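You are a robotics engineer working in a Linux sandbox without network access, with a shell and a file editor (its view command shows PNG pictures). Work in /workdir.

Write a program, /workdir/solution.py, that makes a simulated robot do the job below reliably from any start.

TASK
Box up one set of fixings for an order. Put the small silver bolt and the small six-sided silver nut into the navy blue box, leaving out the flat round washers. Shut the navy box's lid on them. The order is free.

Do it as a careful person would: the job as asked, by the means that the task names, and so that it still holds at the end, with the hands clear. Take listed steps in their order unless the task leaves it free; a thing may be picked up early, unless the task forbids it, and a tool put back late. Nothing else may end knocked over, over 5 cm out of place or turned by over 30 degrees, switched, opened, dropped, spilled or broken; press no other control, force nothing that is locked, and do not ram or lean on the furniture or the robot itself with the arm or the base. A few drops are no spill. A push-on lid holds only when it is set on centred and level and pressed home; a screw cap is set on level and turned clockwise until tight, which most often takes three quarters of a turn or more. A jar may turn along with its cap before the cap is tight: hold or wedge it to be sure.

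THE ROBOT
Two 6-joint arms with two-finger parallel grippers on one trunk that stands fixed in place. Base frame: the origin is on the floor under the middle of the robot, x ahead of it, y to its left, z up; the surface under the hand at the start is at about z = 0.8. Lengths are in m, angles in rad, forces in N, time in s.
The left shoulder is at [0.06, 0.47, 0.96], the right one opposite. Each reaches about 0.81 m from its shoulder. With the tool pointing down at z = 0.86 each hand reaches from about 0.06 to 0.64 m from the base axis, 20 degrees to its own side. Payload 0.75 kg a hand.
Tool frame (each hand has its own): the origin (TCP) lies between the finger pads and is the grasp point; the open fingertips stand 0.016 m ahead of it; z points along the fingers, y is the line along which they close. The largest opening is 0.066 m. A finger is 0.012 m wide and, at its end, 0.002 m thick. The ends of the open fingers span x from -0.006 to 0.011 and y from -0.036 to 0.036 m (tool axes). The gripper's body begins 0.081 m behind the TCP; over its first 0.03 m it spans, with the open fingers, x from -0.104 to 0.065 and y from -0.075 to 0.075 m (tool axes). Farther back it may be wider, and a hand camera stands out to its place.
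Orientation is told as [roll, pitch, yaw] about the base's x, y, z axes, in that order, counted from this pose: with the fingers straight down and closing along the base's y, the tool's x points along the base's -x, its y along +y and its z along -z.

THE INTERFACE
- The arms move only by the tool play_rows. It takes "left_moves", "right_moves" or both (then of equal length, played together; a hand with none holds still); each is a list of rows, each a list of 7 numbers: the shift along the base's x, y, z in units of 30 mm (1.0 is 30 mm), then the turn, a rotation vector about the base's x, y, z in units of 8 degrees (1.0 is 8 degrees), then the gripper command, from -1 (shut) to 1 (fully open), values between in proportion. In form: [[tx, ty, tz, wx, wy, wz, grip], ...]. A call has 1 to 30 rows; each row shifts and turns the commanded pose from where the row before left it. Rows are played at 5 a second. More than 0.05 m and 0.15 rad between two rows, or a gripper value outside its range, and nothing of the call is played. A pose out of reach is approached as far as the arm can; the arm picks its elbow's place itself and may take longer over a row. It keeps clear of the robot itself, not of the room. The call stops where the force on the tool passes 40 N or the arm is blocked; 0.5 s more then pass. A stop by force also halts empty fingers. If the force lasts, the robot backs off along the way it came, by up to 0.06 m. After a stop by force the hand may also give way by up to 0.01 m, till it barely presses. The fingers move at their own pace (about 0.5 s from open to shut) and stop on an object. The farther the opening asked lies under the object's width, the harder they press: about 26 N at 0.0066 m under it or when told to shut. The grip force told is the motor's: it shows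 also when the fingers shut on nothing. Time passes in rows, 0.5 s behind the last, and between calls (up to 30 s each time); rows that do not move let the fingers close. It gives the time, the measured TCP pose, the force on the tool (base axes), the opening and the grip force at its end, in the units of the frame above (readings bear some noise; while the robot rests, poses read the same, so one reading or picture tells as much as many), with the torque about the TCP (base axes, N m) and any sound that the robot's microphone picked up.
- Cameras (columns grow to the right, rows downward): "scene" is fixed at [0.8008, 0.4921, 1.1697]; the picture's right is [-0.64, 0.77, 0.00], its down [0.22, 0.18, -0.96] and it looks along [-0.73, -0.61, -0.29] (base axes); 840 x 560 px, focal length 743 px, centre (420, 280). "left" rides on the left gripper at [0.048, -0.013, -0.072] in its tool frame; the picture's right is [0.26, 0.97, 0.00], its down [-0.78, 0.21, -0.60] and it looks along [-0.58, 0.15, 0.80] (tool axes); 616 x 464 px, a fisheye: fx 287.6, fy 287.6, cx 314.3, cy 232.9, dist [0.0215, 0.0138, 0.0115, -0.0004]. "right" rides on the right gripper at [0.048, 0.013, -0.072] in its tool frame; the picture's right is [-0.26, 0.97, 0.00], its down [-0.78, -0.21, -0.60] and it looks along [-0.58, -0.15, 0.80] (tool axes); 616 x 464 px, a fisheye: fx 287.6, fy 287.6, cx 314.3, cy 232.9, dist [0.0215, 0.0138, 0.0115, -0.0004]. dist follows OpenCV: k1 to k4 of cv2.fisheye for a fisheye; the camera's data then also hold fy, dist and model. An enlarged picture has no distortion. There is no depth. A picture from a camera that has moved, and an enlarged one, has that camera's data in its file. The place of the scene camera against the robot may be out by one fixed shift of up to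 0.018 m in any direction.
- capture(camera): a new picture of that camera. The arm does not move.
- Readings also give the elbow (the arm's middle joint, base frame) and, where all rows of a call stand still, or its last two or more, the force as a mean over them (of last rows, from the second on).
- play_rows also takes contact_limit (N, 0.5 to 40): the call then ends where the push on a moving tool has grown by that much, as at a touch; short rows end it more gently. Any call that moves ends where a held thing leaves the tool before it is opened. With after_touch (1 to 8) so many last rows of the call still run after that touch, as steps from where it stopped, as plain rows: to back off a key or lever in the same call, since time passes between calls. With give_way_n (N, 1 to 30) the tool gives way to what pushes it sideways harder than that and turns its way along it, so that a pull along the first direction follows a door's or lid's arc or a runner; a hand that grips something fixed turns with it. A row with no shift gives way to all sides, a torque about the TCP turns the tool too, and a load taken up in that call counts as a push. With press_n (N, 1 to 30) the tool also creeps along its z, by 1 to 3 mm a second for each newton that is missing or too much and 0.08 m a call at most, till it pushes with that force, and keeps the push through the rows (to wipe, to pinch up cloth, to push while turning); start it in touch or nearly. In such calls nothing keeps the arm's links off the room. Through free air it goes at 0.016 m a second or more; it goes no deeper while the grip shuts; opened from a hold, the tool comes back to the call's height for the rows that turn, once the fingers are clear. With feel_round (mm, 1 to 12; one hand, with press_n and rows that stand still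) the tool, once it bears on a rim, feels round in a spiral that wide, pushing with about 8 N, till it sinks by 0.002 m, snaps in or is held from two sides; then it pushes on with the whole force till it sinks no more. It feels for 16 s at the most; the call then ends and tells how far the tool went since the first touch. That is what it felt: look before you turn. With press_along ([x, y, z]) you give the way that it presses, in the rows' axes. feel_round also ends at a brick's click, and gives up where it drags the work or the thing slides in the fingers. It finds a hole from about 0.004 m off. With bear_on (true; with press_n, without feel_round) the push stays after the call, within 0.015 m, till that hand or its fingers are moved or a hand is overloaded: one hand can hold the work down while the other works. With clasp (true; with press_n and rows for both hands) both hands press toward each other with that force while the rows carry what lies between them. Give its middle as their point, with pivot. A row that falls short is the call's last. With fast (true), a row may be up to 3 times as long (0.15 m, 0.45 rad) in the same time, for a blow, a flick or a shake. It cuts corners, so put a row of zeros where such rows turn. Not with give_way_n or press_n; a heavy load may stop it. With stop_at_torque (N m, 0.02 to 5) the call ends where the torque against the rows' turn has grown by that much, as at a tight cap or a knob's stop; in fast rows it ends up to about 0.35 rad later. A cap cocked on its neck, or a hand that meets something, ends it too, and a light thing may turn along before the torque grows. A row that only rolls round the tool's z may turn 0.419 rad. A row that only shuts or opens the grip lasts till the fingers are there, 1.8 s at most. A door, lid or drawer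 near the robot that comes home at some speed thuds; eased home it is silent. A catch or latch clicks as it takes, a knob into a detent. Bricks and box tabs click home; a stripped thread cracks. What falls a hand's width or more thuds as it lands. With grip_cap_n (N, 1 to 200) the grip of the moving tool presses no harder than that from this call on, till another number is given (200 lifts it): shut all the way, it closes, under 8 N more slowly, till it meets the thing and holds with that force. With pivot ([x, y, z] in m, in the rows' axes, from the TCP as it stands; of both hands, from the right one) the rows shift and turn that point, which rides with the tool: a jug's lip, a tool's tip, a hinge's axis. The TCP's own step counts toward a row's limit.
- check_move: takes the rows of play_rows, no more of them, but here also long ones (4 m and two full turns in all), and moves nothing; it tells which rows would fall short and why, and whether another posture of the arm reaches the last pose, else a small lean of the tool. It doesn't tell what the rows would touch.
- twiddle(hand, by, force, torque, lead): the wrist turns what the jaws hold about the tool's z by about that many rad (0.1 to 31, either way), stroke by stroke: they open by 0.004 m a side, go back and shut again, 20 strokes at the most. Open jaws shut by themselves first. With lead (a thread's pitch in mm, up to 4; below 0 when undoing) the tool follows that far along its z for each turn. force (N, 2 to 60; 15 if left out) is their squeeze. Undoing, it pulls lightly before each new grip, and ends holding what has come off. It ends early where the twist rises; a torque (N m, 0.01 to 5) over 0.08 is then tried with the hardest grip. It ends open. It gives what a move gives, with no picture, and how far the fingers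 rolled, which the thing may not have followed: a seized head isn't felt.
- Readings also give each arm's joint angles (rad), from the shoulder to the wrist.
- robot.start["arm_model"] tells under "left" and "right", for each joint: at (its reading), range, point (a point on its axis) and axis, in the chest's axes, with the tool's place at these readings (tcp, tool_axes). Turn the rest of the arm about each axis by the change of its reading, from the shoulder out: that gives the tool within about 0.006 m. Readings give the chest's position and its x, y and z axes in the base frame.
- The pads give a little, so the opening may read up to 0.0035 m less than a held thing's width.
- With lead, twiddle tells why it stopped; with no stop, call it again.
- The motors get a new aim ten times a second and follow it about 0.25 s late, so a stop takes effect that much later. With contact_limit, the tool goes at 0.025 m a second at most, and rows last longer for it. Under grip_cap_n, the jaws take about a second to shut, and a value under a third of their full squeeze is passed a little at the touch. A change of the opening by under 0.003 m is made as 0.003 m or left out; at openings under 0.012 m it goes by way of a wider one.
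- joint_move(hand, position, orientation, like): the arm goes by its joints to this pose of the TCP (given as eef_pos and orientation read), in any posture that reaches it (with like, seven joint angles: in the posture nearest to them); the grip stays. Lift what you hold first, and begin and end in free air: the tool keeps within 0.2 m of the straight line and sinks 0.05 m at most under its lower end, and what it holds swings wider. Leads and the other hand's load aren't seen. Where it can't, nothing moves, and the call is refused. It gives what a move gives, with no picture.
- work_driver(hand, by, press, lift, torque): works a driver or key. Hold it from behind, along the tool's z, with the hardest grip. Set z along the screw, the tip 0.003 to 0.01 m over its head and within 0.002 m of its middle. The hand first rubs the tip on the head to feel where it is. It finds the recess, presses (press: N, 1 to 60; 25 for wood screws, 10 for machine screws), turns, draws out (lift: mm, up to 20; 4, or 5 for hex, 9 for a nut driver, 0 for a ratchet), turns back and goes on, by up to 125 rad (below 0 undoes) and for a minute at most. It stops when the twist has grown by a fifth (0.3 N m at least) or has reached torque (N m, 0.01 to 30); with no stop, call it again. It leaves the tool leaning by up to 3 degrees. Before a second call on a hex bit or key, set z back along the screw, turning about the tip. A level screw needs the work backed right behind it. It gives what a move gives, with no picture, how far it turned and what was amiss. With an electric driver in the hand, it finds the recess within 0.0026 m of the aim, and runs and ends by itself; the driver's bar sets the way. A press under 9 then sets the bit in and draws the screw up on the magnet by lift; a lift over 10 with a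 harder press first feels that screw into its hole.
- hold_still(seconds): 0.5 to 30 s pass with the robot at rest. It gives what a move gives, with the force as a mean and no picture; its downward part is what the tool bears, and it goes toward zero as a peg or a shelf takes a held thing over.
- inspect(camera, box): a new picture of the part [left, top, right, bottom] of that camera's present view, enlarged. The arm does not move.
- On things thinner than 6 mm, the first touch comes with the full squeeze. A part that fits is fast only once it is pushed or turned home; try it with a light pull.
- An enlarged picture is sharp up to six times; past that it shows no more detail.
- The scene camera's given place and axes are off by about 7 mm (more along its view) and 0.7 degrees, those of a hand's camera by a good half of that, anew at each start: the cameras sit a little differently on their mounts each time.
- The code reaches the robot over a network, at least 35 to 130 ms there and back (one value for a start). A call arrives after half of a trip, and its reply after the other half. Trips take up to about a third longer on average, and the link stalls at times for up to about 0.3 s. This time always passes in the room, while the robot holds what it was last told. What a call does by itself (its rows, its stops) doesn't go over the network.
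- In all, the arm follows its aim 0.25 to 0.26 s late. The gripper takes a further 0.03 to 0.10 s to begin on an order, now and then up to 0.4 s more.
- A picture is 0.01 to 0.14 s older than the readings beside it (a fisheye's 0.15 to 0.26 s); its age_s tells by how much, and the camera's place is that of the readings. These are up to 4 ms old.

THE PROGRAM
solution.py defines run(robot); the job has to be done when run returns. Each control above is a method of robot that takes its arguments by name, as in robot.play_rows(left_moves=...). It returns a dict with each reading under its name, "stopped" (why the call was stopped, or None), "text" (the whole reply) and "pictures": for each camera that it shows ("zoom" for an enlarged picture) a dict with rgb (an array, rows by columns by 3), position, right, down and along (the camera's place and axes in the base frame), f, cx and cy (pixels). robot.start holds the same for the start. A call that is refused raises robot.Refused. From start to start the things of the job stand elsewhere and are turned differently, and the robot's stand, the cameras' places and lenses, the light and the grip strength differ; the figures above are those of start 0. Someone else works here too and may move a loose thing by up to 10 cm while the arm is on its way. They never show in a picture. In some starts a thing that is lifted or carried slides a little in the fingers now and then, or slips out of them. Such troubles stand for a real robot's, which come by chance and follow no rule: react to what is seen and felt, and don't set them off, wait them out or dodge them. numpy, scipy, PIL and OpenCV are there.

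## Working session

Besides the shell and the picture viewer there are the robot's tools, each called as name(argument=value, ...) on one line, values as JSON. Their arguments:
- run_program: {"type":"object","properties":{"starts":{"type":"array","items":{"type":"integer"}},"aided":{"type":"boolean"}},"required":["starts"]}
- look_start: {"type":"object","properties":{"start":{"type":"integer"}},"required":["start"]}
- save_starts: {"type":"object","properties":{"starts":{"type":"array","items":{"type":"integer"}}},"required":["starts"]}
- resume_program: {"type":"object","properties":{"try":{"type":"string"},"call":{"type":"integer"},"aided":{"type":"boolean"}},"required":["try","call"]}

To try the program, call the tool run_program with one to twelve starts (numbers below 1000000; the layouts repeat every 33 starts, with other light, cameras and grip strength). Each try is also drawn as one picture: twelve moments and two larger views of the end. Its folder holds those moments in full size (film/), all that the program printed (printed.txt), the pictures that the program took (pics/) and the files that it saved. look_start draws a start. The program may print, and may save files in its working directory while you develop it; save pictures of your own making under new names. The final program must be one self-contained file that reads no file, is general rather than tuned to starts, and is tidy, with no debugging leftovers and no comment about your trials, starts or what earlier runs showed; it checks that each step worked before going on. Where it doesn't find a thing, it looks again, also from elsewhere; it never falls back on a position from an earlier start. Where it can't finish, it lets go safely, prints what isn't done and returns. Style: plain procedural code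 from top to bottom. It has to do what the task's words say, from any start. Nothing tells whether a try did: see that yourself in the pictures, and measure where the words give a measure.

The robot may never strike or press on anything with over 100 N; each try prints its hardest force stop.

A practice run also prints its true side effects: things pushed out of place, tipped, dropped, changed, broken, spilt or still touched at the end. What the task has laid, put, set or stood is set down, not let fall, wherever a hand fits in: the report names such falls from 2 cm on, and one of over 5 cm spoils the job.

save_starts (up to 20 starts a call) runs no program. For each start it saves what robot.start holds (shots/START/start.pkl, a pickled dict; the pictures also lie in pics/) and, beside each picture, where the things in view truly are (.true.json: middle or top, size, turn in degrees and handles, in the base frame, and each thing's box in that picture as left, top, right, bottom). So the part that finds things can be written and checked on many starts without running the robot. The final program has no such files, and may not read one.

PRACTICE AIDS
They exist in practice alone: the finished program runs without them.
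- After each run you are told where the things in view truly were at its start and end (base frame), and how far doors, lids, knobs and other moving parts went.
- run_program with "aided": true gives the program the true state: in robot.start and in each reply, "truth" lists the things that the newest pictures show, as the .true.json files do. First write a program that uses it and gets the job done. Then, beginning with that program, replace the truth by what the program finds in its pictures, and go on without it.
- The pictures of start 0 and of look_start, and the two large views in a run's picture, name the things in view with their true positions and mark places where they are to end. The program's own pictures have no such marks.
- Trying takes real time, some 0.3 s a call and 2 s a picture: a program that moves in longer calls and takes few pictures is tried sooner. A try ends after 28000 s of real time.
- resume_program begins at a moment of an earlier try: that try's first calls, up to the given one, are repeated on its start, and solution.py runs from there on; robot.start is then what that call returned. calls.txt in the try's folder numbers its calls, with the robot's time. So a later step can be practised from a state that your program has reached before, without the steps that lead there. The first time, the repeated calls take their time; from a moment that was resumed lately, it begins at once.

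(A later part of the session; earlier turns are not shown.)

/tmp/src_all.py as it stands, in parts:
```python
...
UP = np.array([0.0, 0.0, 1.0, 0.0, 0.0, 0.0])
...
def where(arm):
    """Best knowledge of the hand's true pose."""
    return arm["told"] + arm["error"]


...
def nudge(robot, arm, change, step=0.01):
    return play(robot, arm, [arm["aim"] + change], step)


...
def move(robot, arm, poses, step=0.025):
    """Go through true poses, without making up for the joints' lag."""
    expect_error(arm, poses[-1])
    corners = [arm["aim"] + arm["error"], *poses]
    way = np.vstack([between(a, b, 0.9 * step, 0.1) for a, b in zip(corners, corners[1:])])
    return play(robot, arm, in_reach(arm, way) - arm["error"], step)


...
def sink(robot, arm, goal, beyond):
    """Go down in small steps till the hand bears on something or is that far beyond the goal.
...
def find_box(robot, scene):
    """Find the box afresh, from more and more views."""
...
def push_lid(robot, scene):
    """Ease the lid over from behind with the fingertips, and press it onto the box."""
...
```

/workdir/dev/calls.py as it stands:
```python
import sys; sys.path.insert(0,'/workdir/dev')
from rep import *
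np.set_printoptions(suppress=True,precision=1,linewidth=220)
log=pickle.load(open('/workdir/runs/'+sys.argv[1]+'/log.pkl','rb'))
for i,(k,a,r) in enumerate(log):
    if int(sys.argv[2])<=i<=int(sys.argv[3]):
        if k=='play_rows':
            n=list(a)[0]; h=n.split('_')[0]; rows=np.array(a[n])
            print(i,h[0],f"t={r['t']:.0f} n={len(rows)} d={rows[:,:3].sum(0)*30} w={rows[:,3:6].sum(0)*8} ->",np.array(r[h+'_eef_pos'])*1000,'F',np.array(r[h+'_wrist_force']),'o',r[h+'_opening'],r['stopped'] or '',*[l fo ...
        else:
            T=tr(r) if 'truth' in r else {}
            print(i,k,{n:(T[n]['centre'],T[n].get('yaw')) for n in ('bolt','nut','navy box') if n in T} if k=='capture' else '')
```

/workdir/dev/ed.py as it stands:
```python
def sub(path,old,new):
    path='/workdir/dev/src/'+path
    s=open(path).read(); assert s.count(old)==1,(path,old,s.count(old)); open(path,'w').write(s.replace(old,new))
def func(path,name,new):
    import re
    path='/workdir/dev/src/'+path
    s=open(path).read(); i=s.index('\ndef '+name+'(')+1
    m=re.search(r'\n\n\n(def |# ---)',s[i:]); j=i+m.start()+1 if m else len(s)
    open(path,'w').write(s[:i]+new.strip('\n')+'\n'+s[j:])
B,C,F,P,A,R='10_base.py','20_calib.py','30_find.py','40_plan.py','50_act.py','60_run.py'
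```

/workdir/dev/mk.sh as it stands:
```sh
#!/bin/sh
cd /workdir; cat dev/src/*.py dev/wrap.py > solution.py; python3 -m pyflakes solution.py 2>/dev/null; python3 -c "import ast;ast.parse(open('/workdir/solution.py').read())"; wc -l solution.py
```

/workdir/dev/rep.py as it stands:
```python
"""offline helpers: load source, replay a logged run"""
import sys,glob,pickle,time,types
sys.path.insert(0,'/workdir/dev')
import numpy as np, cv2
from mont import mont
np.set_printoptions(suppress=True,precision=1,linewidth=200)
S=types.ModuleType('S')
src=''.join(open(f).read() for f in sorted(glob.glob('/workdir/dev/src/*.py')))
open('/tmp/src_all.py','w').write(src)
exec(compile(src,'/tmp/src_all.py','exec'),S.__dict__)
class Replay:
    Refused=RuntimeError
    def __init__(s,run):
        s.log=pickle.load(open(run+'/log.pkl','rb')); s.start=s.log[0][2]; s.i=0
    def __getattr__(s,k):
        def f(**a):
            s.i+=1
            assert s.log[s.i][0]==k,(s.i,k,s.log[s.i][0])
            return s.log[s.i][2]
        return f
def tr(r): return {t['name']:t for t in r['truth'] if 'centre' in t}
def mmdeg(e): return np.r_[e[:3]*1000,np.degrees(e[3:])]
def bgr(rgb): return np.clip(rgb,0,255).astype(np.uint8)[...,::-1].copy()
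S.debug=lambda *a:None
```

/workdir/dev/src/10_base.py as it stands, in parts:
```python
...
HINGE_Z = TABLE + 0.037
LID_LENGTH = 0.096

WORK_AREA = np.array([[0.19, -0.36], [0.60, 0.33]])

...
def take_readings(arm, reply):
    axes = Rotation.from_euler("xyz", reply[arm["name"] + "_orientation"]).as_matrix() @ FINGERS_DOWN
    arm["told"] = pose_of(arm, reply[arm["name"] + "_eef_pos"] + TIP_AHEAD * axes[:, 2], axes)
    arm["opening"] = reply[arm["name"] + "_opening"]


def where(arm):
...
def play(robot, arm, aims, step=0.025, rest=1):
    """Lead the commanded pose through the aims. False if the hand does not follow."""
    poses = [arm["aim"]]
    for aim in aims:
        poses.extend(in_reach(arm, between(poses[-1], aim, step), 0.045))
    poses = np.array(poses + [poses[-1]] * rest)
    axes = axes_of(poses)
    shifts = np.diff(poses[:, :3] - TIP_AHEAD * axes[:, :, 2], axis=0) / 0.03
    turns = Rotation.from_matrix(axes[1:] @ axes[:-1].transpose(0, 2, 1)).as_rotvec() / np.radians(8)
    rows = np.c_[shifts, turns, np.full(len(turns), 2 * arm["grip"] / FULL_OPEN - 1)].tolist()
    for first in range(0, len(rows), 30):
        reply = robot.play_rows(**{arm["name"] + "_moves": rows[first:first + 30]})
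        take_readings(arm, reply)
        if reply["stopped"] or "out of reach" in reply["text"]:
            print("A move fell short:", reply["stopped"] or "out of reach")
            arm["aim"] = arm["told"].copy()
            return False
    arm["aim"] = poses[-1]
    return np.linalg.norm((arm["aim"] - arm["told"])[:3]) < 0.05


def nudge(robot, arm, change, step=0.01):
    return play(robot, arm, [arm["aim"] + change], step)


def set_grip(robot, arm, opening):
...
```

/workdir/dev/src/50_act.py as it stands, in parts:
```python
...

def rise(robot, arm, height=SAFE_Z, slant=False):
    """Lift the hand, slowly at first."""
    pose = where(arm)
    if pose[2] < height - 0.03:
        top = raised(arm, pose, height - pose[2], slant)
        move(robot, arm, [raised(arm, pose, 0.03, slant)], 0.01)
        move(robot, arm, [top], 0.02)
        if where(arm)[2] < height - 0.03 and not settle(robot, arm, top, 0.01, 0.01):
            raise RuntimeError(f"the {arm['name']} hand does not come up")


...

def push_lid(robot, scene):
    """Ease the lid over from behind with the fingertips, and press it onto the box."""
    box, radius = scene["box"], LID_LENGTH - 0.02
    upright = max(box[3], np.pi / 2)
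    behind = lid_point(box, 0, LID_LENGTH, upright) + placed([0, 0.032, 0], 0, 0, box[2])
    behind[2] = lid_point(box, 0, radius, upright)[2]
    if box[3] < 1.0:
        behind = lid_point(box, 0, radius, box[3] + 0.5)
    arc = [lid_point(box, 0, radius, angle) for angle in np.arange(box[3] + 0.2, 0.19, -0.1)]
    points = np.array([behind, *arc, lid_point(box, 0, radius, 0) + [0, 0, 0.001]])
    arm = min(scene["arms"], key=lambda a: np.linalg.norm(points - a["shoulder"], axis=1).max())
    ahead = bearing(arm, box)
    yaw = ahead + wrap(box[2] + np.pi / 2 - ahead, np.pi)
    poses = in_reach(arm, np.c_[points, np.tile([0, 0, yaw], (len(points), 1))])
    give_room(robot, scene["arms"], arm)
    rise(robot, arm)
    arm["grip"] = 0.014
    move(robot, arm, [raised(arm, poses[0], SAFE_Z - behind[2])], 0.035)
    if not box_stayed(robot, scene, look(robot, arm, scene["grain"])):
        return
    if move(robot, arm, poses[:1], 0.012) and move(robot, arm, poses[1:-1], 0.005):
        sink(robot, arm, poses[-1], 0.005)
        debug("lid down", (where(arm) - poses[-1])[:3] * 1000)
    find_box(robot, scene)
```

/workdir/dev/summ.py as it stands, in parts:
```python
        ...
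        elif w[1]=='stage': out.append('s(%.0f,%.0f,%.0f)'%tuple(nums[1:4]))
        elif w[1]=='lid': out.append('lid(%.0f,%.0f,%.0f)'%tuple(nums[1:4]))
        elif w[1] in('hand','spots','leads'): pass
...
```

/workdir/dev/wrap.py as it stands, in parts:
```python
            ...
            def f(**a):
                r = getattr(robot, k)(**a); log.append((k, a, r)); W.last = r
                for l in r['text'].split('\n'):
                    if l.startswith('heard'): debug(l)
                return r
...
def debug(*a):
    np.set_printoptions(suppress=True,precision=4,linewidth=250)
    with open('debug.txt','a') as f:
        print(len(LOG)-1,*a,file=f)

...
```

```bash
cd /workdir; python3 dev/calls.py 014_start33 172 184; echo; python3 dev/calls.py 014_start35 122 133;  echo; python3 dev/calls.py 014_start40 121 132; python3 - <<'E'
import pickle,sys
sys.path.insert(0,'dev')
log=pickle.load(open('runs/014_start33/log.pkl','rb'))
print(log[181][2]['text'])
for t in log[197][2]['truth']:
    if 'navy' in t['name']: print(t)
E
```

```text
172 r t=259 n=16 d=[-98.5  59.9  -0.2] w=[ -5.6   8.2 -81.4] -> [ 272.3  -13.8 1014. ] F [ -5.9 -13.   -3.9] o 0.0145 
173 capture {'bolt': ([0.361, -0.092, 0.809], 79.0), 'nut': ([0.398, -0.06, 0.806], -3.0), 'navy box': ([0.372, -0.074, 0.818], 59.0)}
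174 r t=262 n=9 d=[ -0.5  -3.7 -82.3] w=[0.1 0.2 0.2] -> [271.4 -15.7 934.8] F [1.5 2.5 5.4] o 0.0145 
175 r t=269 n=30 d=[ 97.4 -53.9 -11.9] w=[ 0.5 -0.9  0.1] -> [367.  -69.7 923.3] F [-2.3 -2.   3.1] o 0.0145 
176 r t=273 n=15 d=[ 23.2 -14.3 -44.4] w=[0. 0. 0.] -> [390.6 -83.3 878.1] F [1.2 2.4 5.6] o 0.0145 
177 r t=274 n=4 d=[ 2.1 -1.  -6. ] w=[0.1 0.5 0. ] -> [392.4 -85.4 872.7] F [1.3 2.5 5.6] o 0.0145 
178 r t=276 n=4 d=[ 1.1  0.2 -6. ] w=[-0.1  0.4  0. ] -> [392.3 -86.9 862.7] F [-13.3 -12.8  -0.4] o 0.0145 
179 r t=277 n=2 d=[ 1.1  1.1 -2.1] w=[ 0.2 -0.2 -0. ] -> [394.  -85.5 860.2] F [-4.7 -4.4  2.9] o 0.0145 
180 r t=278 n=2 d=[ 0.  0. -2.] w=[0. 0. 0.] -> [394.8 -84.5 860.2] F [3.7 2.5 4.8] o 0.0145 
181 r t=279 n=2 d=[ 0.  0. -2.] w=[0. 0. 0.] -> [395.1 -84.2 860.2] F [2.1 2.2 4.7] o 0.0145 
182 r t=280 n=5 d=[-2.1 -0.2 35.7] w=[-0.  -0.7 -0.2] -> [390.5 -89.1 870.5] F [ 1.7 -0.4 -9. ] o 0.0145 
183 r t=282 n=8 d=[  0.    0.  120.3] w=[0. 0. 0.] -> [394.4 -84.2 996.3] F [-2.1 -3.3 -6.8] o 0.0145 
184 r t=286 n=12 d=[-103.  -324.3   47. ] w=[ 2.1 -5.6 31.1] -> [ 294.3 -408.7 1063.7] F [10.4  3.4  2.2] o 0.0145 

122 capture {'bolt': ([0.401, -0.134, 0.809], -30.0), 'nut': ([0.355, -0.121, 0.806], 177.0), 'navy box': ([0.375, -0.135, 0.818], 152.0)}
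123 r t=177 n=9 d=[ -1.5   1.  -81.8] w=[ 0.1 -0.1 -0.1] -> [ 323.2 -234.8  929.8] F [1.6 0.9 7. ] o 0.0143 
124 r t=183 n=30 d=[ 53.   96.5 -11.7] w=[-0.1  0.1  0.1] -> [ 373.8 -141.8  912.4] F [-11.  -12.2  -0.6] o 0.0143 
125 r t=187 n=15 d=[ 12.7  24.1 -44.4] w=[0. 0. 0.] -> [ 386.  -117.6  868.6] F [-10.  -11.2   2.4] o 0.0143 
126 r t=188 n=4 d=[ 3.5  3.7 -6. ] w=[-0.  -0.7  0. ] -> [ 389.  -114.1  862. ] F [-12.2 -13.5   2.1] o 0.0143 
127 r t=190 n=3 d=[ 1.7  1.6 -4. ] w=[-0.1 -0.5  0. ] -> [ 391.5 -112.2  858.6] F [-11.3 -12.7   1.4] o 0.0143 
128 r t=191 n=2 d=[ 0.2  0.5 -2.3] w=[-0.  -0.1 -0. ] -> [ 391.9 -111.8  856. ] F [-10.7 -11.4   2.3] o 0.0143  heard: thud
129 r t=192 n=2 d=[ 0.  0. -2.] w=[0. 0. 0.] -> [ 392.8 -111.2  855.8] F [-5.4 -5.5  3.3] o 0.0143 
130 r t=193 n=2 d=[ 0.  0. -2.] w=[0. 0. 0.] -> [ 393.2 -110.8  855.8] F [-6.3 -8.3  9.3] o 0.0143 
131 r t=194 n=2 d=[ 0.  0. -2.] w=[0. 0. 0.] -> [ 393.2 -110.6  856.1] F [-7.6 -9.5  8.2] o 0.0143 
132 r t=195 n=6 d=[-3.2 -3.5 36.1] w=[0.5 1.  0.1] -> [ 386.1 -115.6  865.2] F [-0.9 -0.1 -8.6] o 0.0143 
133 r t=198 n=8 d=[  0.   0. 120.] w=[0. 0. 0.] -> [ 390.7 -112.1  985. ] F [-0.2 -0.5 -8.9] o 0.0143 

121 r t=192 n=30 d=[ 82.1 -72.   -9.9] w=[ 0.2  0.  -0.3] -> [ 285.3 -103.   904.4] F [ 9.5 14.1  0.1] o 0.0138 
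122 r t=196 n=16 d=[ 22.5 -21.1 -46.3] w=[0. 0. 0.] -> [ 308.9 -124.3  872.2] F [0.  2.  6.6] o 0.0138 
123 r t=197 n=4 d=[ 2.1  0.4 -6. ] w=[ 0.2 -0.8 -0.1] -> [ 310.1 -124.6  867.3] F [1.2 2.6 6.6] o 0.0138 
124 r t=198 n=4 d=[ 1.4  0.6 -6. ] w=[ 0.1 -0.5 -0.1] -> [ 311.9 -124.   860.1] F [-1.3 -1.8  3.9] o 0.0138 
125 r t=199 n=2 d=[ 0.3  0.2 -2.9] w=[ 0.1 -0.3  0.1] -> [ 313.6 -123.   858.1] F [2.  1.4 5.4] o 0.0138 
126 r t=200 n=2 d=[-0.7 -0.4 -2. ] w=[-0.2 -0.   0. ] -> [ 313.9 -123.5  856.1] F [1.9 1.1 5.7] o 0.0138 
127 r t=201 n=2 d=[ 0.  0. -2.] w=[0. 0. 0.] -> [ 314.1 -123.4  855.7] F [ 5.9  5.4 12.5] o 0.0138 
128 r t=202 n=2 d=[ 0.  0. -2.] w=[0. 0. 0.] -> [ 314.3 -123.1  855.6] F [ 5.   4.  16.3] o 0.0138 
129 r t=203 n=2 d=[ 0.  0. -2.] w=[0. 0. 0.] -> [ 314.6 -122.9  855.4] F [ 3.3  2.5 16.6] o 0.0138 
130 r t=205 n=6 d=[ 0.1 -1.2 39.1] w=[-0.1  0.9  0. ] -> [ 308.6 -129.   869.6] F [-1.2 -0.5 -8.7] o 0.0138 
131 r t=207 n=8 d=[  0.    0.  120.9] w=[0. 0. 0.] -> [ 312.3 -124.2  990.5] F [-0.8  0.5 -7.6] o 0.0138 
132 r t=213 n=26 d=[ -24.3 -285.9   49.1] w=[  -3.6    3.1 -136.5] -> [ 290.9 -408.5 1056.7] F [8.4 2.5 1.5] o 0.0138 
t: 278.6
left_eef_pos: [0.2916, 0.4084, 1.0547]
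left_orientation: [-0.003, -0.012, -0.044]
left_wrist_force: [9.4, -2.6, 3.4]
left_wrist_torque: [-0.06, -0.26, -0.01]
left_opening: 0.066
left_gripper_force: 0.1
left_joint angles: [0.258, -0.403, 0.0, 1.99, 0.002, 1.543, 0.215]
left_elbow: [-0.0011, 0.4859, 1.2591]
right_eef_pos: [0.3951, -0.0842, 0.8602]
right_orientation: [0.045, 0.088, -0.517]
right_wrist_force: [2.1, 2.2, 4.7]
right_wrist_torque: [-0.29, 0.25, 0.02]
right_opening: 0.0145
right_gripper_force: 0.1
right_joint angles: [0.819, 0.635, 0.0, 1.302, 0.105, 1.182, 1.297]
right_elbow: [0.214, -0.305, 1.1659]
right joints allow a turn about the tool's z of: [1.745, -4.363]
chest position: [-0.0001, 0.0002, 0.9602]
chest axes: [[1.0, 0.0, 0.0], [0.0, 1.0, 0.0], [0.0, 0.0, 1.0]]
{'name': 'navy box', 'top': [0.372, -0.074, 0.803], 'size': [0.14, 0.082], 'yaw': 59.0}
{'name': 'navy box lid', 'centre': [0.373, -0.075, 0.839], 'handles': [[0.413, -0.1, 0.841]], 'moves': 'turns', 'axis': [-0.52, -0.85, 0.0], 'pivot': [0.332, -0.05, 0.837], 'now': 2.2, 'shut_open': [0.0, 150.0]}
{'name': 'navy box', 'centre': [0.372, -0.074, 0.818], 'size': [0.15, 0.092, 0.036], 'yaw': 59.0, 'tilt': 0, 'foot_top_z': [0.8, 0.836]}
```

View /workdir/runs/014_start33/film.png

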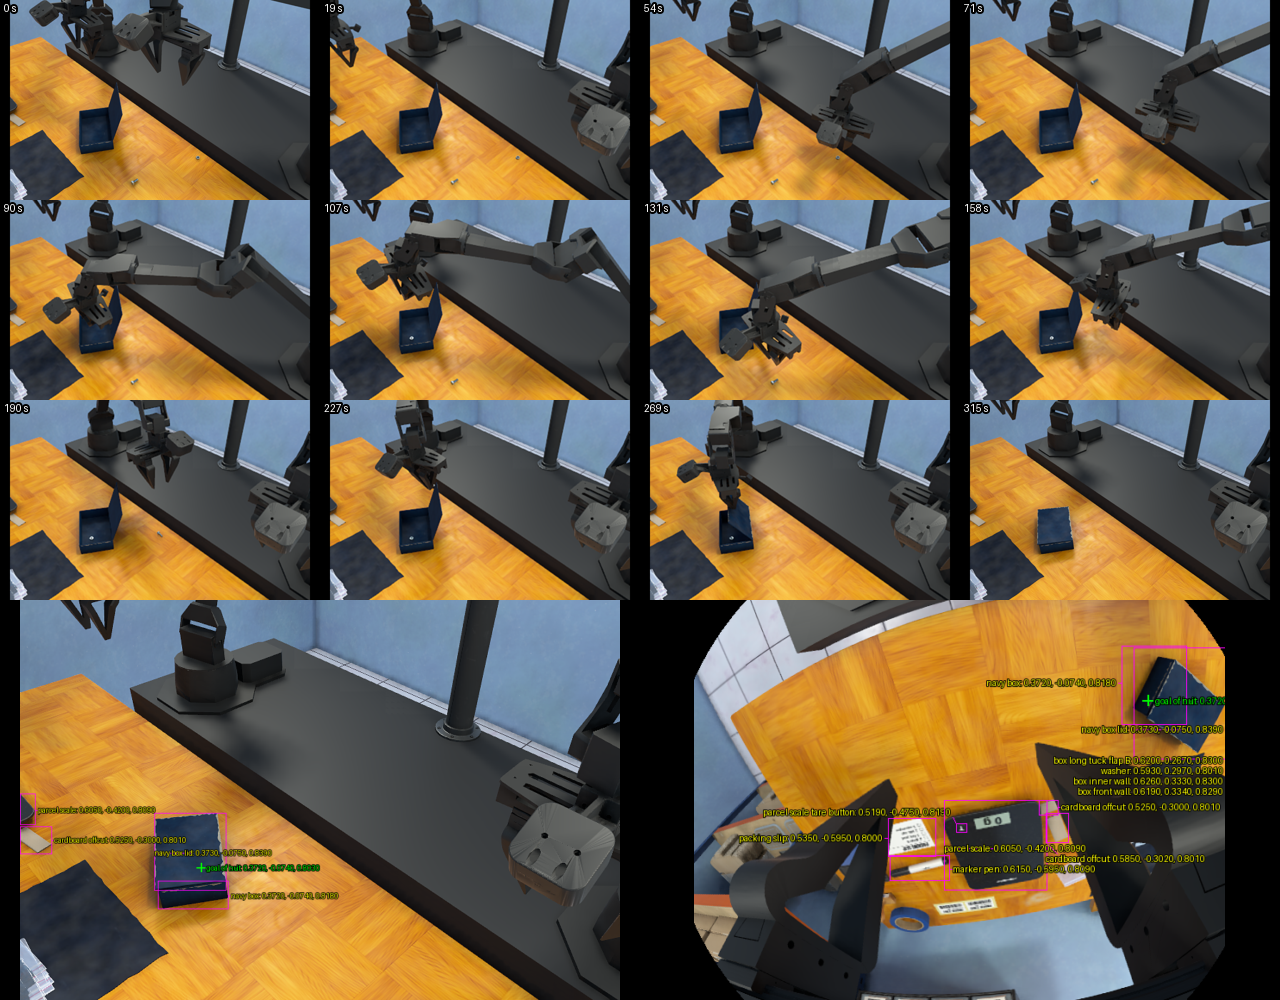

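```bash
cd /workdir; python3 - <<'E'
import pickle,glob,numpy as np
# upward force reading in small free-air descents vs. at lid contact
free=[]
for run in sorted(glob.glob('runs/01[234]_start*')):
    log=pickle.load(open(run+'/log.pkl','rb'))
    lid=[int(l.split()[0]) for l in open(run+'/debug.txt') if 'lid down' in l]
    prev=None;f=[]
    for i,(k,a,r) in enumerate(log):
        if k=='play_rows':
            n=list(a)[0];h=n.split('_')[0];d=np.array(a[n])[:,:3].sum(0)*30
            dz=(r[h+'_eef_pos'][2]-prev[h+'_eef_pos'][2])*1000
            if -7<d[2]<-1.5 and r[h+'_eef_pos'][2]>0.83 and dz<-1: f.append(r[h+'_wrist_force'][2])
        if 'left_eef_pos' in r: prev=r
    s=''
    if lid:
        i=lid[0];h=list(log[i][1])[0].split('_')[0]
        s=' '.join('%.1f/%.0f'%(log[j][2][h+'_eef_pos'][2]*1000,log[j][2][h+'_wrist_force'][2]) for j in range(i-4,i+1))
    print(run[5:],'free max %.1f'%max(f),s)
E
```

```text
012_start10 free max 6.1 855.9/2 854.8/3 854.3/4 854.3/7 854.3/9
012_start11 free max 6.8 923.4/1 923.4/0 923.3/1 923.3/-0 923.3/0
012_start12 free max 5.5 858.6/4 854.1/2 853.5/5 853.5/7 853.5/8
012_start13 free max 7.7 855.4/4 854.6/5 854.5/10 854.4/10 854.4/12
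012_start14 free max 6.9 857.6/7 854.6/6 854.5/9 854.3/15 854.2/17
012_start8 free max 6.3 858.2/2 856.7/2 854.5/2 855.0/4 854.8/6
012_start9 free max 6.3 856.4/5 854.0/6 853.5/9 853.5/14 853.4/19
013_start11 free max 5.0 855.0/1 853.5/2 853.5/5 853.4/8 853.4/10
013_start15 free max 8.4 856.8/6 855.2/8 855.1/14 855.0/18 855.0/22
013_start16 free max 6.4 857.0/6 854.5/5 854.1/6 854.0/13 854.0/16
013_start17 free max 6.3 859.1/-1 855.3/-3 855.2/-2 855.2/1 855.2/2
013_start18 free max 5.9 854.3/3 852.9/4 852.8/4 852.8/7 852.8/12
013_start19 free max 6.5 855.3/2 853.8/1 853.7/5 853.7/6 853.3/9
014_start33 free max 6.1 872.7/6 862.7/-0 860.2/3 860.2/5 860.2/5
014_start34 free max 6.2 854.4/4 853.1/6 853.1/7 852.9/15 853.1/17
014_start35 free max 8.3 858.6/1 856.0/2 855.8/3 855.8/9 856.1/8
014_start36 free max 5.7 857.4/1 855.8/1 855.3/5 855.2/5 855.2/8
014_start38 free max 5.5 856.7/-2 854.4/-1 854.3/-1 854.0/1 853.9/3
014_start40 free max 6.6 858.1/5 856.1/6 855.7/12 855.6/16 855.4/17
```

```bash
cd /workdir/dev; python3 - <<'E'
from ed import *
sub(B,'''    arm["opening"] = reply[arm["name"] + "_opening"]
''','''    arm["opening"] = reply[arm["name"] + "_opening"]
    arm["push"] = reply[arm["name"] + "_wrist_force"][2]
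''')
sub(B,'''LID_LENGTH = 0.096
''','''LID_LENGTH = 0.096
LID_PRESS = 14.0        # well above what the joints' friction shows as force
''')
sub(A,'''def rise(robot''','''def press(robot, arm, force):
    """Push on downward from a touch. True once the hand bears that force."""
    for _ in range(10):
        if not nudge(robot, arm, -0.002 * UP) or arm["push"] > force:
            break
    return arm["push"] > force


def rise(robot''')
sub(A,'''    """Ease the lid over from behind with the fingertips, and press it onto the box."""''','''    """Ease the lid over from behind with the fingertips. True if they then press it at the box's height."""''')
sub(A,'''        return
    if move(robot, arm, poses[:1], 0.012) and move(robot, arm, poses[1:-1], 0.005):
        sink(robot, arm, poses[-1], 0.005)
        debug("lid down", (where(arm) - poses[-1])[:3] * 1000)
    find_box(robot, scene)
''','''        return False
    pressed = False
    if move(robot, arm, poses[:1], 0.012) and move(robot, arm, poses[1:-1], 0.005):
        sink(robot, arm, poses[-1], 0.005)
        pressed = abs(where(arm)[2] - points[-1, 2]) < 0.007 and press(robot, arm, LID_PRESS)
        debug("lid down", (where(arm) - poses[-1])[:3] * 1000, arm["push"], pressed)
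    find_box(robot, scene)
    return pressed
''')
sub(R,'''        push_lid(robot, scene)
        if scene["box"][3] < 0.08:''','''        if push_lid(robot, scene) and scene["box"][3] < 0.08:''')
E
sed -i "s/elif w\[1\]=='lid': out.append('lid(%.0f,%.0f,%.0f)'%tuple(nums\[1:4\]))/elif w[1]=='lid': out.append('lid(%.0f,%.0f,%.0f F%.0f)'%tuple(nums[1:5]))/" summ.py; sh mk.sh
```

```text
1245 solution.py
```

run_program(starts=[33,37,39,41,42,43])

```text
start 33: the program ran to its end; ended at 338 s after 215 calls; force stops 0; side effects: none; picture: runs/015_start33/film.png
truly, at the start (base frame, m): bolt middle [0.4, 0.14, 0.804], turned -90.0 degrees; navy box top [0.372, -0.074, 0.803], turned 59.0 degrees; nut middle [0.223, 0.201, 0.802], turned 18.0 degrees; navy box lid middle [0.319, -0.042, 0.882], turned to 110.0 degrees (shut 0.0, open 150.0); navy box middle [0.372, -0.074, 0.818], turned 59.0 degrees; cardboard offcut middle [0.525, -0.3, 0.801], turned -80.0 degrees; small zip bag middle [0.642, -0.083, 0.81], its own corners [[0.617, -0.132, 0.81], [0.676, -0.126, 0.811], [0.667, -0.036, 0.81], [0.608, -0.042, 0.809]], 100% lying open; cardboard offcut middle [0.585, -0.302, 0.801], turned 15.0 degrees; small zip bag middle [0.642, -0.076, 0.807], its own corners [[0.615, -0.125, 0.807], [0.675, -0.12, 0.808], [0.669, -0.031, 0.808], [0.609, -0.035, 0.807]], 100% lying open; small zip bag middle [0.642, -0.069, 0.805], its own corners [[0.609, -0.114, 0.805], [0.669, -0.118, 0.806], [0.675, -0.028, 0.805], [0.615, -0.024, 0.805]], 100% lying open; small zip bag middle [0.642, -0.063, 0.804], its own corners [[0.616, -0.112, 0.803], [0.675, -0.107, 0.803], [0.668, -0.017, 0.804], [0.609, -0.022, 0.804]], 100% lying open; small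 zip bag middle [0.642, -0.056, 0.802], its own corners [[0.612, -0.103, 0.802], [0.672, -0.103, 0.802], [0.672, -0.013, 0.803], [0.612, -0.013, 0.803]], 100% lying open; uppermost zip bag middle [0.655, -0.069, 0.814], its own corners [[0.629, -0.118, 0.816], [0.689, -0.113, 0.816], [0.681, -0.024, 0.812], [0.621, -0.029, 0.812]], 100% lying open; small zip bag middle [0.655, -0.083, 0.804], its own corners [[0.63, -0.132, 0.803], [0.69, -0.125, 0.804], [0.68, -0.036, 0.804], [0.62, -0.043, 0.804]], 100% lying open; small zip bag middle [0.655, -0.05, 0.811], its own corners [[0.626, -0.097, 0.812], [0.686, -0.095, 0.813], [0.684, -0.006, 0.809], [0.624, -0.007, 0.809]], 100% lying open; small zip bag middle [0.655, -0.043, 0.808], its own corners [[0.623, -0.088, 0.808], [0.683, -0.091, 0.808], [0.687, -0.001, 0.807], [0.627, 0.002, 0.807]], 100% lying open
truly, at the end (base frame, m): bolt middle [0.352, -0.103, 0.809], turned 62.0 degrees; navy box top [0.369, -0.077, 0.803], turned 58.0 degrees; nut middle [0.392, -0.063, 0.806], turned -3.0 degrees; navy box lid middle [0.371, -0.078, 0.837], turned to -0.0 degrees (shut 0.0, open 150.0); parcel scale tare button middle [0.519, -0.475, 0.819], slid to -0.0 (shut 0.0, open 0.002); cardboard offcut middle [0.525, -0.3, 0.801], turned -80.0 degrees; packing slip middle [0.535, -0.595, 0.8], turned -87.0 degrees; parcel scale middle [0.605, -0.42, 0.809], turned -90.0 degrees; box front wall middle [0.619, 0.334, 0.829], turned to 90.0 degrees (shut 90.0, open 0.0); cardboard offcut middle [0.585, -0.302, 0.801], turned 15.0 degrees; box inner wall middle [0.626, 0.333, 0.83], turned to 180.0 degrees (shut 180.0, open 0.0); washer middle [0.593, 0.297, 0.801], turned -90.0 degrees; box long tuck flap B middle [0.62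, 0.267, 0.83], turned to 90.0 degrees (shut 90.0, open 0.0); navy box middle [0.369, -0.077, 0.818], turned 58.0 degrees; marker pen middle [0.615, -0.595, 0.809], turned -82.0 degrees
truly, parts that move: navy box lid turns from 0 (shut) to 150 (open) degrees: 110 at the start, -0 to 110 on the way, -0 at the end; box side wall B turns from 90 (shut) to 0 (open) degrees: 88 at the start, 88 to 88 on the way, 88 at the end; box front wall turns from 90 (shut) to 0 (open) degrees: 90 at the start, 90 to 90 on the way, 90 at the end; box inner wall turns from 180 (shut) to 0 (open) degrees: 180 at the start, 180 to 180 on the way, 180 at the end; box long tuck flap B turns from 90 (shut) to 0 (open) degrees: 90 at the start, 90 to 90 on the way, 90 at the end; top blank lid flap A turns from 90 (shut) to 0 (open) degrees: 3 at the start, 3 to 3 on the way, 3 at the end; second blank short tuck flap A turns from 90 (shut) to 0 (open) degrees: -0 at the start, -0 to -0 on the way, -0 at the end; third blank short tuck flap A turns from 90 (shut) to 0 (open) degrees: 0 at the start, 0 to 0 on the way, 0 at the end
The bolt and the nut are in the navy box, and its lid is shut.

start 37: the program ran to its end; ended at 237 s after 162 calls; force stops 0; side effects: none; picture: runs/015_start37/film.png
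truly, at the start (base frame, m): bolt middle [0.45, 0.14, 0.804], turned -90.0 degrees; navy box top [0.385, -0.117, 0.803], turned 122.0 degrees; nut middle [0.281, -0.007, 0.802], turned 142.0 degrees; navy box lid middle [0.332, -0.15, 0.882], turned to 110.0 degrees (shut 0.0, open 150.0); navy box middle [0.385, -0.117, 0.818], turned 122.0 degrees; cardboard offcut middle [0.575, -0.3, 0.801], turned -80.0 degrees; parcel scale tare button middle [0.569, -0.475, 0.819], slid to -0.0 (shut 0.0, open 0.002); cardboard offcut middle [0.636, -0.302, 0.801], turned 15.0 degrees; parcel scale middle [0.655, -0.42, 0.809], turned -90.0 degrees; box long tuck flap B middle [0.67, 0.267, 0.83], turned to 90.0 degrees (shut 90.0, open 0.0); small zip bag middle [0.692, -0.056, 0.802], its own corners [[0.662, -0.103, 0.802], [0.722, -0.103, 0.802], [0.722, -0.013, 0.803], [0.662, -0.013, 0.803]], 100% lying open; small zip bag middle [0.692, -0.063, 0.804], its own corners [[0.666, -0.112, 0.803], [0.726, -0.107, 0.803], [0.718, -0.017, 0.804], [0.659, -0.022, 0.804]], 100% lying open; washer middle [0.643, 0.297, 0.801], turned -90.0 degrees; small zip bag middle [0.692, -0.069, 0.805], its own corners [[0.659, -0.114, 0.805], [0.719, -0.118, 0.806], [0.725, -0.028, 0.805], [0.665, -0.024, 0.805]], 100% lying open; small zip bag middle [0.705, -0.037, 0.806], its own corners [[0.675, -0.083, 0.806], [0.735, -0.083, 0.806], [0.735, 0.007, 0.804], [0.676, 0.007, 0.805]], 100% lying open; small zip bag middle [0.705, -0.043, 0.808], its own corners [[0.673, -0.088, 0.808], [0.733, -0.091, 0.808], [0.737, -0.001, 0.807], [0.677, 0.002, 0.807]], 100% lying open
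truly, at the end (base frame, m): bolt middle [0.376, -0.121, 0.809], turned -64.0 degrees; navy box top [0.387, -0.115, 0.803], turned 122.0 degrees; nut middle [0.406, -0.134, 0.806], turned 85.0 degrees; navy box lid middle [0.389, -0.114, 0.837], turned to -0.0 degrees (shut 0.0, open 150.0); parcel scale tare button middle [0.569, -0.475, 0.819], slid to -0.0 (shut 0.0, open 0.002); cardboard offcut middle [0.575, -0.3, 0.801], turned -80.0 degrees; navy box middle [0.387, -0.115, 0.818], turned 122.0 degrees; packing slip middle [0.585, -0.595, 0.8], turned -87.0 degrees; parcel scale middle [0.655, -0.42, 0.809], turned -90.0 degrees; cardboard offcut middle [0.636, -0.302, 0.801], turned 15.0 degrees; box front wall middle [0.669, 0.334, 0.829], turned to 90.0 degrees (shut 90.0, open 0.0)
truly, parts that move: navy box lid turns from 0 (shut) to 150 (open) degrees: 110 at the start, -0 to 110 on the way, -0 at the end; parcel scale tare button slides from 0 (shut) to 2 (open) mm: -0 at the start, -0 to -0 on the way, -0 at the end; box long tuck flap B turns from 90 (shut) to 0 (open) degrees: 90 at the start, 90 to 90 on the way, 90 at the end; box side wall B turns from 90 (shut) to 0 (open) degrees: 88 at the start, 88 to 88 on the way, 88 at the end; box front wall turns from 90 (shut) to 0 (open) degrees: 90 at the start, 90 to 90 on the way, 90 at the end; box inner wall turns from 180 (shut) to 0 (open) degrees: 180 at the start, 180 to 180 on the way, 180 at the end; second blank lid flap A turns from 90 (shut) to 0 (open) degrees: 0 at the start, 0 to 0 on the way, 0 at the end; third blank lid flap A turns from 90 (shut) to 0 (open) degrees: 0 at the start, 0 to 0 on the way, 0 at the end
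The bolt and the nut are in the navy box, and its lid is shut.

start 39: the program ran to its end; ended at 336 s after 211 calls; force stops 1, the hardest at 40 N; side effects: none; picture: runs/015_start39/film.png
truly, at the start (base frame, m): bolt middle [0.4, 0.09, 0.804], turned -90.0 degrees; navy box top [0.3, -0.01, 0.803], turned -18.0 degrees; nut middle [0.47, 0.061, 0.802], turned 170.0 degrees; navy box lid middle [0.319, 0.049, 0.882], turned to 110.0 degrees (shut 0.0, open 150.0); navy box middle [0.3, -0.01, 0.818], turned -18.0 degrees; washer middle [0.593, 0.247, 0.801], turned -90.0 degrees; small zip bag middle [0.642, -0.133, 0.81], its own corners [[0.617, -0.182, 0.81], [0.676, -0.176, 0.811], [0.667, -0.086, 0.81], [0.608, -0.092, 0.809]], 100% lying open; cardboard offcut middle [0.525, -0.35, 0.801], turned -80.0 degrees; small zip bag middle [0.642, -0.126, 0.807], its own corners [[0.615, -0.174, 0.807], [0.675, -0.17, 0.808], [0.669, -0.081, 0.808], [0.609, -0.085, 0.807]], 100% lying open; small zip bag middle [0.642, -0.119, 0.805], its own corners [[0.609, -0.164, 0.805], [0.669, -0.168, 0.806], [0.675, -0.078, 0.805], [0.615, -0.074, 0.805]], 100% lying open; small zip bag middle [0.642, -0.113, 0.804], its own corners [[0.616, -0.162, 0.803], [0.676, -0.157, 0.803], [0.668, -0.067, 0.804], [0.609, -0.072, 0.804]], 100% lying open; small zip bag middle [0.642, -0.106, 0.802], its own corners [[0.612, -0.153, 0.802], [0.672, -0.153, 0.802], [0.672, -0.063, 0.803], [0.612, -0.063, 0.803]], 100% lying open; uppermost zip bag middle [0.655, -0.119, 0.814], its own corners [[0.629, -0.168, 0.816], [0.689, -0.163, 0.816], [0.681, -0.073, 0.812], [0.621, -0.079, 0.812]], 100% lying open; box front wall middle [0.619, 0.284, 0.829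], turned to 90.0 degrees (shut 90.0, open 0.0); small zip bag middle [0.655, -0.1, 0.811], its own corners [[0.626, -0.147, 0.812], [0.686, -0.145, 0.813], [0.684, -0.055, 0.809], [0.624, -0.057, 0.809]], 100% lying open; small zip bag middle [0.655, -0.093, 0.808], its own corners [[0.623, -0.138, 0.808], [0.683, -0.141, 0.808], [0.687, -0.051, 0.807], [0.627, -0.048, 0.807]], 100% lying open
truly, at the end (base frame, m): bolt middle [0.278, -0.006, 0.809], turned -173.0 degrees; navy box top [0.3, -0.01, 0.803], turned -18.0 degrees; nut middle [0.324, -0.017, 0.806], turned 35.0 degrees; navy box lid middle [0.299, -0.012, 0.837], turned to -0.0 degrees (shut 0.0, open 150.0); parcel scale tare button middle [0.519, -0.525, 0.819], slid to -0.0 (shut 0.0, open 0.002); cardboard offcut middle [0.525, -0.35, 0.801], turned -80.0 degrees; cardboard offcut middle [0.586, -0.352, 0.801], turned 15.0 degrees; parcel scale middle [0.605, -0.47, 0.809], turned -90.0 degrees; packing slip middle [0.535, -0.645, 0.8], turned -87.0 degrees; box front wall middle [0.619, 0.284, 0.829], turned to 90.0 degrees (shut 90.0, open 0.0); box inner wall middle [0.626, 0.284, 0.83], turned to 180.0 degrees (shut 180.0, open 0.0); washer middle [0.593, 0.247, 0.801], turned -90.0 degrees; box long tuck flap B middle [0.62, 0.217, 0.83], turned to 90.0 degrees (shut 90.0, open 0.0); box side wall A middle [0.674, 0.395, 0.826], turned to 89.0 degrees (shut 90.0, open 0.0)
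truly, parts that move: navy box lid turns from 0 (shut) to 150 (open) degrees: 110 at the start, -0 to 110 on the way, -0 at the end; box front wall turns from 90 (shut) to 0 (open) degrees: 90 at the start, 90 to 90 on the way, 90 at the end; box side wall B turns from 90 (shut) to 0 (open) degrees: 88 at the start, 88 to 88 on the way, 88 at the end; box inner wall turns from 180 (shut) to 0 (open) degrees: 180 at the start, 180 to 180 on the way, 180 at the end; box long tuck flap B turns from 90 (shut) to 0 (open) degrees: 90 at the start, 90 to 90 on the way, 90 at the end; third blank short tuck flap A turns from 90 (shut) to 0 (open) degrees: 0 at the start, 0 to 0 on the way, 0 at the end; third blank side wall A turns from 90 (shut) to 0 (open) degrees: 0 at the start, 0 to 0 on the way, 0 at the end; third blank lid tab turns from 90 (shut) to 0 (open) degrees: -0 at the start, -0 to -0 on the way, -0 at the end
A move fell short: stopped in row 1 (left hand): the force on the tool passed its limit at 40 N (the readings are from after the stop); the commanded pose is now the measured one
The bolt and the nut are in the navy box, and its lid is shut.

start 41: the program ran to its end; ended at 236 s after 150 calls; force stops 0; side effects: none; picture: runs/015_start41/film.png
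truly, at the start (base frame, m): bolt middle [0.4, 0.14, 0.804], turned -90.0 degrees; navy box top [0.341, -0.024, 0.803], turned 104.0 degrees; nut middle [0.431, 0.003, 0.802], turned 24.0 degrees; navy box lid middle [0.28, -0.039, 0.882], turned to 110.0 degrees (shut 0.0, open 150.0); navy box middle [0.341, -0.024, 0.818], turned 104.0 degrees; washer middle [0.593, 0.297, 0.801], turned -90.0 degrees; box side wall B middle [0.663, 0.218, 0.826], turned to 88.0 degrees (shut 90.0, open 0.0); box front wall middle [0.619, 0.334, 0.829], turned to 90.0 degrees (shut 90.0, open 0.0); cardboard offcut middle [0.525, -0.3, 0.801], turned -80.0 degrees; box inner wall middle [0.626, 0.334, 0.83], turned to 180.0 degrees (shut 180.0, open 0.0); small zip bag middle [0.655, -0.037, 0.806], its own corners [[0.625, -0.083, 0.806], [0.685, -0.083, 0.806], [0.685, 0.007, 0.804], [0.626, 0.007, 0.805]], 100% lying open; small zip bag middle [0.642, -0.056, 0.802], its own corners [[0.612, -0.103, 0.802], [0.672, -0.103, 0.802], [0.672, -0.013, 0.803], [0.612, -0.013, 0.803]], 100% lying open; small zip bag middle [0.655, -0.043, 0.808], its own corners [[0.623, -0.088, 0.808], [0.683, -0.091, 0.808], [0.687, -0.001, 0.807], [0.627, 0.002, 0.807]], 100% lying open; small zip bag middle [0.655, -0.05, 0.811], its own corners [[0.626, -0.097, 0.812], [0.686, -0.095, 0.813], [0.684, -0.005, 0.809], [0.624, -0.007, 0.809]], 100% lying open; small zip bag middle [0.642, -0.063, 0.804], its own corners [[0.616, -0.112, 0.803], [0.676, -0.107, 0.803], [0.668, -0.017, 0.804], [0.609, -0.022, 0.804]], 100% lying open; small zip bag middle [0.642, -0.069, 0.805], its own corners [[0.609, -0.114, 0.805], [0.669, -0.118, 0.806], [0.675, -0.028, 0.805], [0.615, -0.024, 0.805]], 100% lying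 open
truly, at the end (base frame, m): bolt middle [0.342, 0.004, 0.809], turned -74.0 degrees; navy box top [0.34, -0.025, 0.803], turned 104.0 degrees; nut middle [0.348, -0.05, 0.806], turned 9.0 degrees; navy box lid middle [0.342, -0.024, 0.837], turned to -0.0 degrees (shut 0.0, open 150.0); parcel scale tare button middle [0.519, -0.475, 0.819], slid to -0.0 (shut 0.0, open 0.002); cardboard offcut middle [0.525, -0.3, 0.801], turned -80.0 degrees; packing slip middle [0.535, -0.595, 0.8], turned -87.0 degrees; parcel scale middle [0.605, -0.42, 0.809], turned -90.0 degrees; box front wall middle [0.619, 0.334, 0.829], turned to 90.0 degrees (shut 90.0, open 0.0); cardboard offcut middle [0.586, -0.302, 0.801], turned 15.0 degrees; washer middle [0.593, 0.297, 0.801], turned -90.0 degrees; box inner wall middle [0.626, 0.334, 0.83], turned to 180.0 degrees (shut 180.0, open 0.0); box long tuck flap B middle [0.62, 0.267, 0.83], turned to 90.0 degrees (shut 90.0, open 0.0); marker pen middle [0.615, -0.595, 0.809], turned -82.0 degrees; box side wall A middle [0.674, 0.445, 0.826], turned to 89.0 degrees (shut 90.0, open 0.0)
truly, parts that move: navy box lid turns from 0 (shut) to 150 (open) degrees: 110 at the start, -0 to 110 on the way, -0 at the end; box side wall B turns from 90 (shut) to 0 (open) degrees: 88 at the start, 88 to 88 on the way, 88 at the end; box front wall turns from 90 (shut) to 0 (open) degrees: 90 at the start, 90 to 90 on the way, 90 at the end; box inner wall turns from 180 (shut) to 0 (open) degrees: 180 at the start, 180 to 180 on the way, 180 at the end; box long tuck flap B turns from 90 (shut) to 0 (open) degrees: 90 at the start, 90 to 90 on the way, 90 at the end; second blank lid flap A turns from 90 (shut) to 0 (open) degrees: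 0 at the start, 0 to 0 on the way, 0 at the end; third blank lid flap A turns from 90 (shut) to 0 (open) degrees: 0 at the start, 0 to 0 on the way, 0 at the end; top blank lid flap A turns from 90 (shut) to 0 (open) degrees: 3 at the start, 3 to 3 on the way, 3 at the end
The bolt and the nut are in the navy box, and its lid is shut.

start 42: the program ran to its end; ended at 217 s after 147 calls; force stops 0; side effects: none; picture: runs/015_start42/film.png
truly, at the start (base frame, m): bolt middle [0.4, 0.04, 0.804], turned -90.0 degrees; navy box top [0.364, -0.216, 0.803], turned 128.0 degrees; nut middle [0.423, -0.042, 0.802], turned 41.0 degrees; navy box lid middle [0.315, -0.255, 0.882], turned to 110.0 degrees (shut 0.0, open 150.0); navy box middle [0.364, -0.216, 0.818], turned 128.0 degrees; box long tuck flap B middle [0.62, 0.167, 0.83], turned to 90.0 degrees (shut 90.0, open 0.0); washer middle [0.593, 0.197, 0.801], turned -90.0 degrees; small zip bag middle [0.642, -0.156, 0.802], its own corners [[0.612, -0.203, 0.802], [0.672, -0.203, 0.802], [0.672, -0.113, 0.803], [0.612, -0.113, 0.803]], 100% lying open; small zip bag middle [0.642, -0.163, 0.804], its own corners [[0.616, -0.212, 0.803], [0.676, -0.207, 0.803], [0.668, -0.117, 0.804], [0.609, -0.122, 0.804]], 100% lying open; box side wall B middle [0.663, 0.118, 0.826], turned to 88.0 degrees (shut 90.0, open 0.0); small zip bag middle [0.655, -0.137, 0.806], its own corners [[0.625, -0.183, 0.806], [0.685, -0.183, 0.806], [0.685, -0.093, 0.804], [0.626, -0.093, 0.805]], 100% lying open; small zip bag middle [0.642, -0.169, 0.805], its own corners [[0.609, -0.214, 0.805], [0.669, -0.218, 0.806], [0.675, -0.128, 0.805], [0.615, -0.124, 0.805]], 100% lying open; small zip bag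 middle [0.655, -0.143, 0.808], its own corners [[0.623, -0.188, 0.808], [0.683, -0.191, 0.808], [0.687, -0.101, 0.807], [0.627, -0.098, 0.807]], 100% lying open; small zip bag middle [0.655, -0.15, 0.811], its own corners [[0.626, -0.197, 0.812], [0.686, -0.195, 0.813], [0.684, -0.105, 0.809], [0.624, -0.107, 0.809]], 100% lying open; small zip bag middle [0.642, -0.176, 0.807], its own corners [[0.615, -0.224, 0.807], [0.675, -0.22, 0.808], [0.669, -0.131, 0.808], [0.609, -0.135, 0.807]], 100% lying open; cardboard offcut middle [0.525, -0.4, 0.801], turned -80.0 degrees
truly, at the end (base frame, m): bolt middle [0.39, -0.235, 0.809], turned -47.0 degrees; navy box top [0.365, -0.215, 0.803], turned 128.0 degrees; nut middle [0.356, -0.191, 0.806], turned 35.0 degrees; navy box lid middle [0.366, -0.214, 0.837], turned to -0.0 degrees (shut 0.0, open 150.0); navy box middle [0.365, -0.215, 0.818], turned 128.0 degrees; cardboard offcut middle [0.525, -0.4, 0.801], turned -80.0 degrees; parcel scale tare button middle [0.519, -0.575, 0.819], slid to -0.0 (shut 0.0, open 0.002); cardboard offcut middle [0.586, -0.402, 0.801], turned 15.0 degrees; parcel scale middle [0.605, -0.52, 0.809], turned -90.0 degrees; box front wall middle [0.619, 0.234, 0.829], turned to 90.0 degrees (shut 90.0, open 0.0); box inner wall middle [0.626, 0.234, 0.83], turned to 180.0 degrees (shut 180.0, open 0.0)
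truly, parts that move: navy box lid turns from 0 (shut) to 150 (open) degrees: 110 at the start, -0 to 110 on the way, -0 at the end; box long tuck flap B turns from 90 (shut) to 0 (open) degrees: 90 at the start, 90 to 90 on the way, 90 at the end; box side wall B turns from 90 (shut) to 0 (open) degrees: 88 at the start, 88 to 88 on the way, 88 at the end; parcel scale tare button slides from 0 (shut) to 2 (open) mm: -0 at the start, -0 to -0 on the way, -0 at the end; box front wall turns from 90 (shut) to 0 (open) degrees: 90 at the start, 90 to 90 on the way, 90 at the end; box inner wall turns from 180 (shut) to 0 (open) degrees: 180 at the start, 180 to 180 on the way, 180 at the end; second blank lid flap A turns from 90 (shut) to 0 (open) degrees: 0 at the start, 0 to 0 on the way, 0 at the end; third blank lid flap A turns from 90 (shut) to 0 (open) degrees: 0 at the start, 0 to 0 on the way, 0 at the end
The bolt and the nut are in the navy box, and its lid is shut.

start 43: the program ran to its end; ended at 288 s after 174 calls; force stops 0; side effects: none; picture: runs/015_start43/film.png
truly, at the start (base frame, m): bolt middle [0.4, 0.09, 0.804], turned -90.0 degrees; navy box top [0.323, -0.087, 0.803], turned 158.0 degrees; nut middle [0.278, 0.143, 0.802], turned 96.0 degrees; navy box lid middle [0.3, -0.145, 0.882], turned to 110.0 degrees (shut 0.0, open 150.0); navy box middle [0.323, -0.087, 0.818], turned 158.0 degrees; cardboard offcut middle [0.525, -0.35, 0.801], turned -80.0 degrees; box long tuck flap B middle [0.62, 0.217, 0.83], turned to 90.0 degrees (shut 90.0, open 0.0); washer middle [0.593, 0.247, 0.801], turned -90.0 degrees; box front wall middle [0.619, 0.284, 0.829], turned to 90.0 degrees (shut 90.0, open 0.0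); box side wall B middle [0.663, 0.168, 0.826], turned to 88.0 degrees (shut 90.0, open 0.0); cardboard offcut middle [0.585, -0.352, 0.801], turned 15.0 degrees; box inner wall middle [0.626, 0.283, 0.83], turned to 180.0 degrees (shut 180.0, open 0.0); small zip bag middle [0.642, -0.133, 0.81], its own corners [[0.617, -0.182, 0.81], [0.676, -0.176, 0.811], [0.667, -0.086, 0.81], [0.608, -0.092, 0.809]], 100% lying open; small zip bag middle [0.642, -0.126, 0.807], its own corners [[0.615, -0.175, 0.807], [0.675, -0.17, 0.808], [0.669, -0.081, 0.808], [0.609, -0.085, 0.807]], 100% lying open; small zip bag middle [0.642, -0.119, 0.805], its own corners [[0.609, -0.164, 0.805], [0.669, -0.168, 0.806], [0.675, -0.078, 0.805], [0.615, -0.074, 0.805]], 100% lying open; small zip bag middle [0.642, -0.113, 0.804], its own corners [[0.616, -0.162, 0.803], [0.675, -0.157, 0.803], [0.668, -0.067, 0.804], [0.609, -0.072, 0.804]], 100% lying open
truly, at the end (base frame, m): bolt middle [0.347, -0.102, 0.809], turned 169.0 degrees; navy box top [0.32, -0.081, 0.803], turned 158.0 degrees; nut middle [0.298, -0.074, 0.806], turned 10.0 degrees; navy box lid middle [0.32, -0.079, 0.837], turned to -0.0 degrees (shut 0.0, open 150.0); parcel scale tare button middle [0.519, -0.525, 0.819], slid to -0.0 (shut 0.0, open 0.002); cardboard offcut middle [0.525, -0.35, 0.801], turned -80.0 degrees; cardboard offcut middle [0.585, -0.352, 0.801], turned 15.0 degrees; parcel scale middle [0.605, -0.47, 0.809], turned -90.0 degrees; navy box middle [0.32, -0.081, 0.818], turned 158.0 degrees; box front wall middle [0.619, 0.284, 0.829], turned to 90.0 degrees (shut 90.0, open 0.0); packing slip middle [0.535, -0.645, 0.8], turned -87.0 degrees; box inner wall middle [0.626, 0.283,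 0.83], turned to 180.0 degrees (shut 180.0, open 0.0); washer middle [0.593, 0.247, 0.801], turned -90.0 degrees; box long tuck flap B middle [0.62, 0.217, 0.83], turned to 90.0 degrees (shut 90.0, open 0.0)
truly, parts that move: navy box lid turns from 0 (shut) to 150 (open) degrees: 110 at the start, 0 to 110 on the way, -0 at the end; box long tuck flap B turns from 90 (shut) to 0 (open) degrees: 90 at the start, 90 to 90 on the way, 90 at the end; box front wall turns from 90 (shut) to 0 (open) degrees: 90 at the start, 90 to 90 on the way, 90 at the end; box side wall B turns from 90 (shut) to 0 (open) degrees: 88 at the start, 88 to 88 on the way, 88 at the end; box inner wall turns from 180 (shut) to 0 (open) degrees: 180 at the start, 180 to 180 on the way, 180 at the end; second blank lid flap A turns from 90 (shut) to 0 (open) degrees: 0 at the start, 0 to 0 on the way, 0 at the end; third blank lid flap A turns from 90 (shut) to 0 (open) degrees: 0 at the start, 0 to 0 on the way, 0 at the end; top blank lid flap A turns from 90 (shut) to 0 (open) degrees: 3 at the start, 3 to 3 on the way, 3 at the end
The bolt and the nut are in the navy box, and its lid is shut.
```

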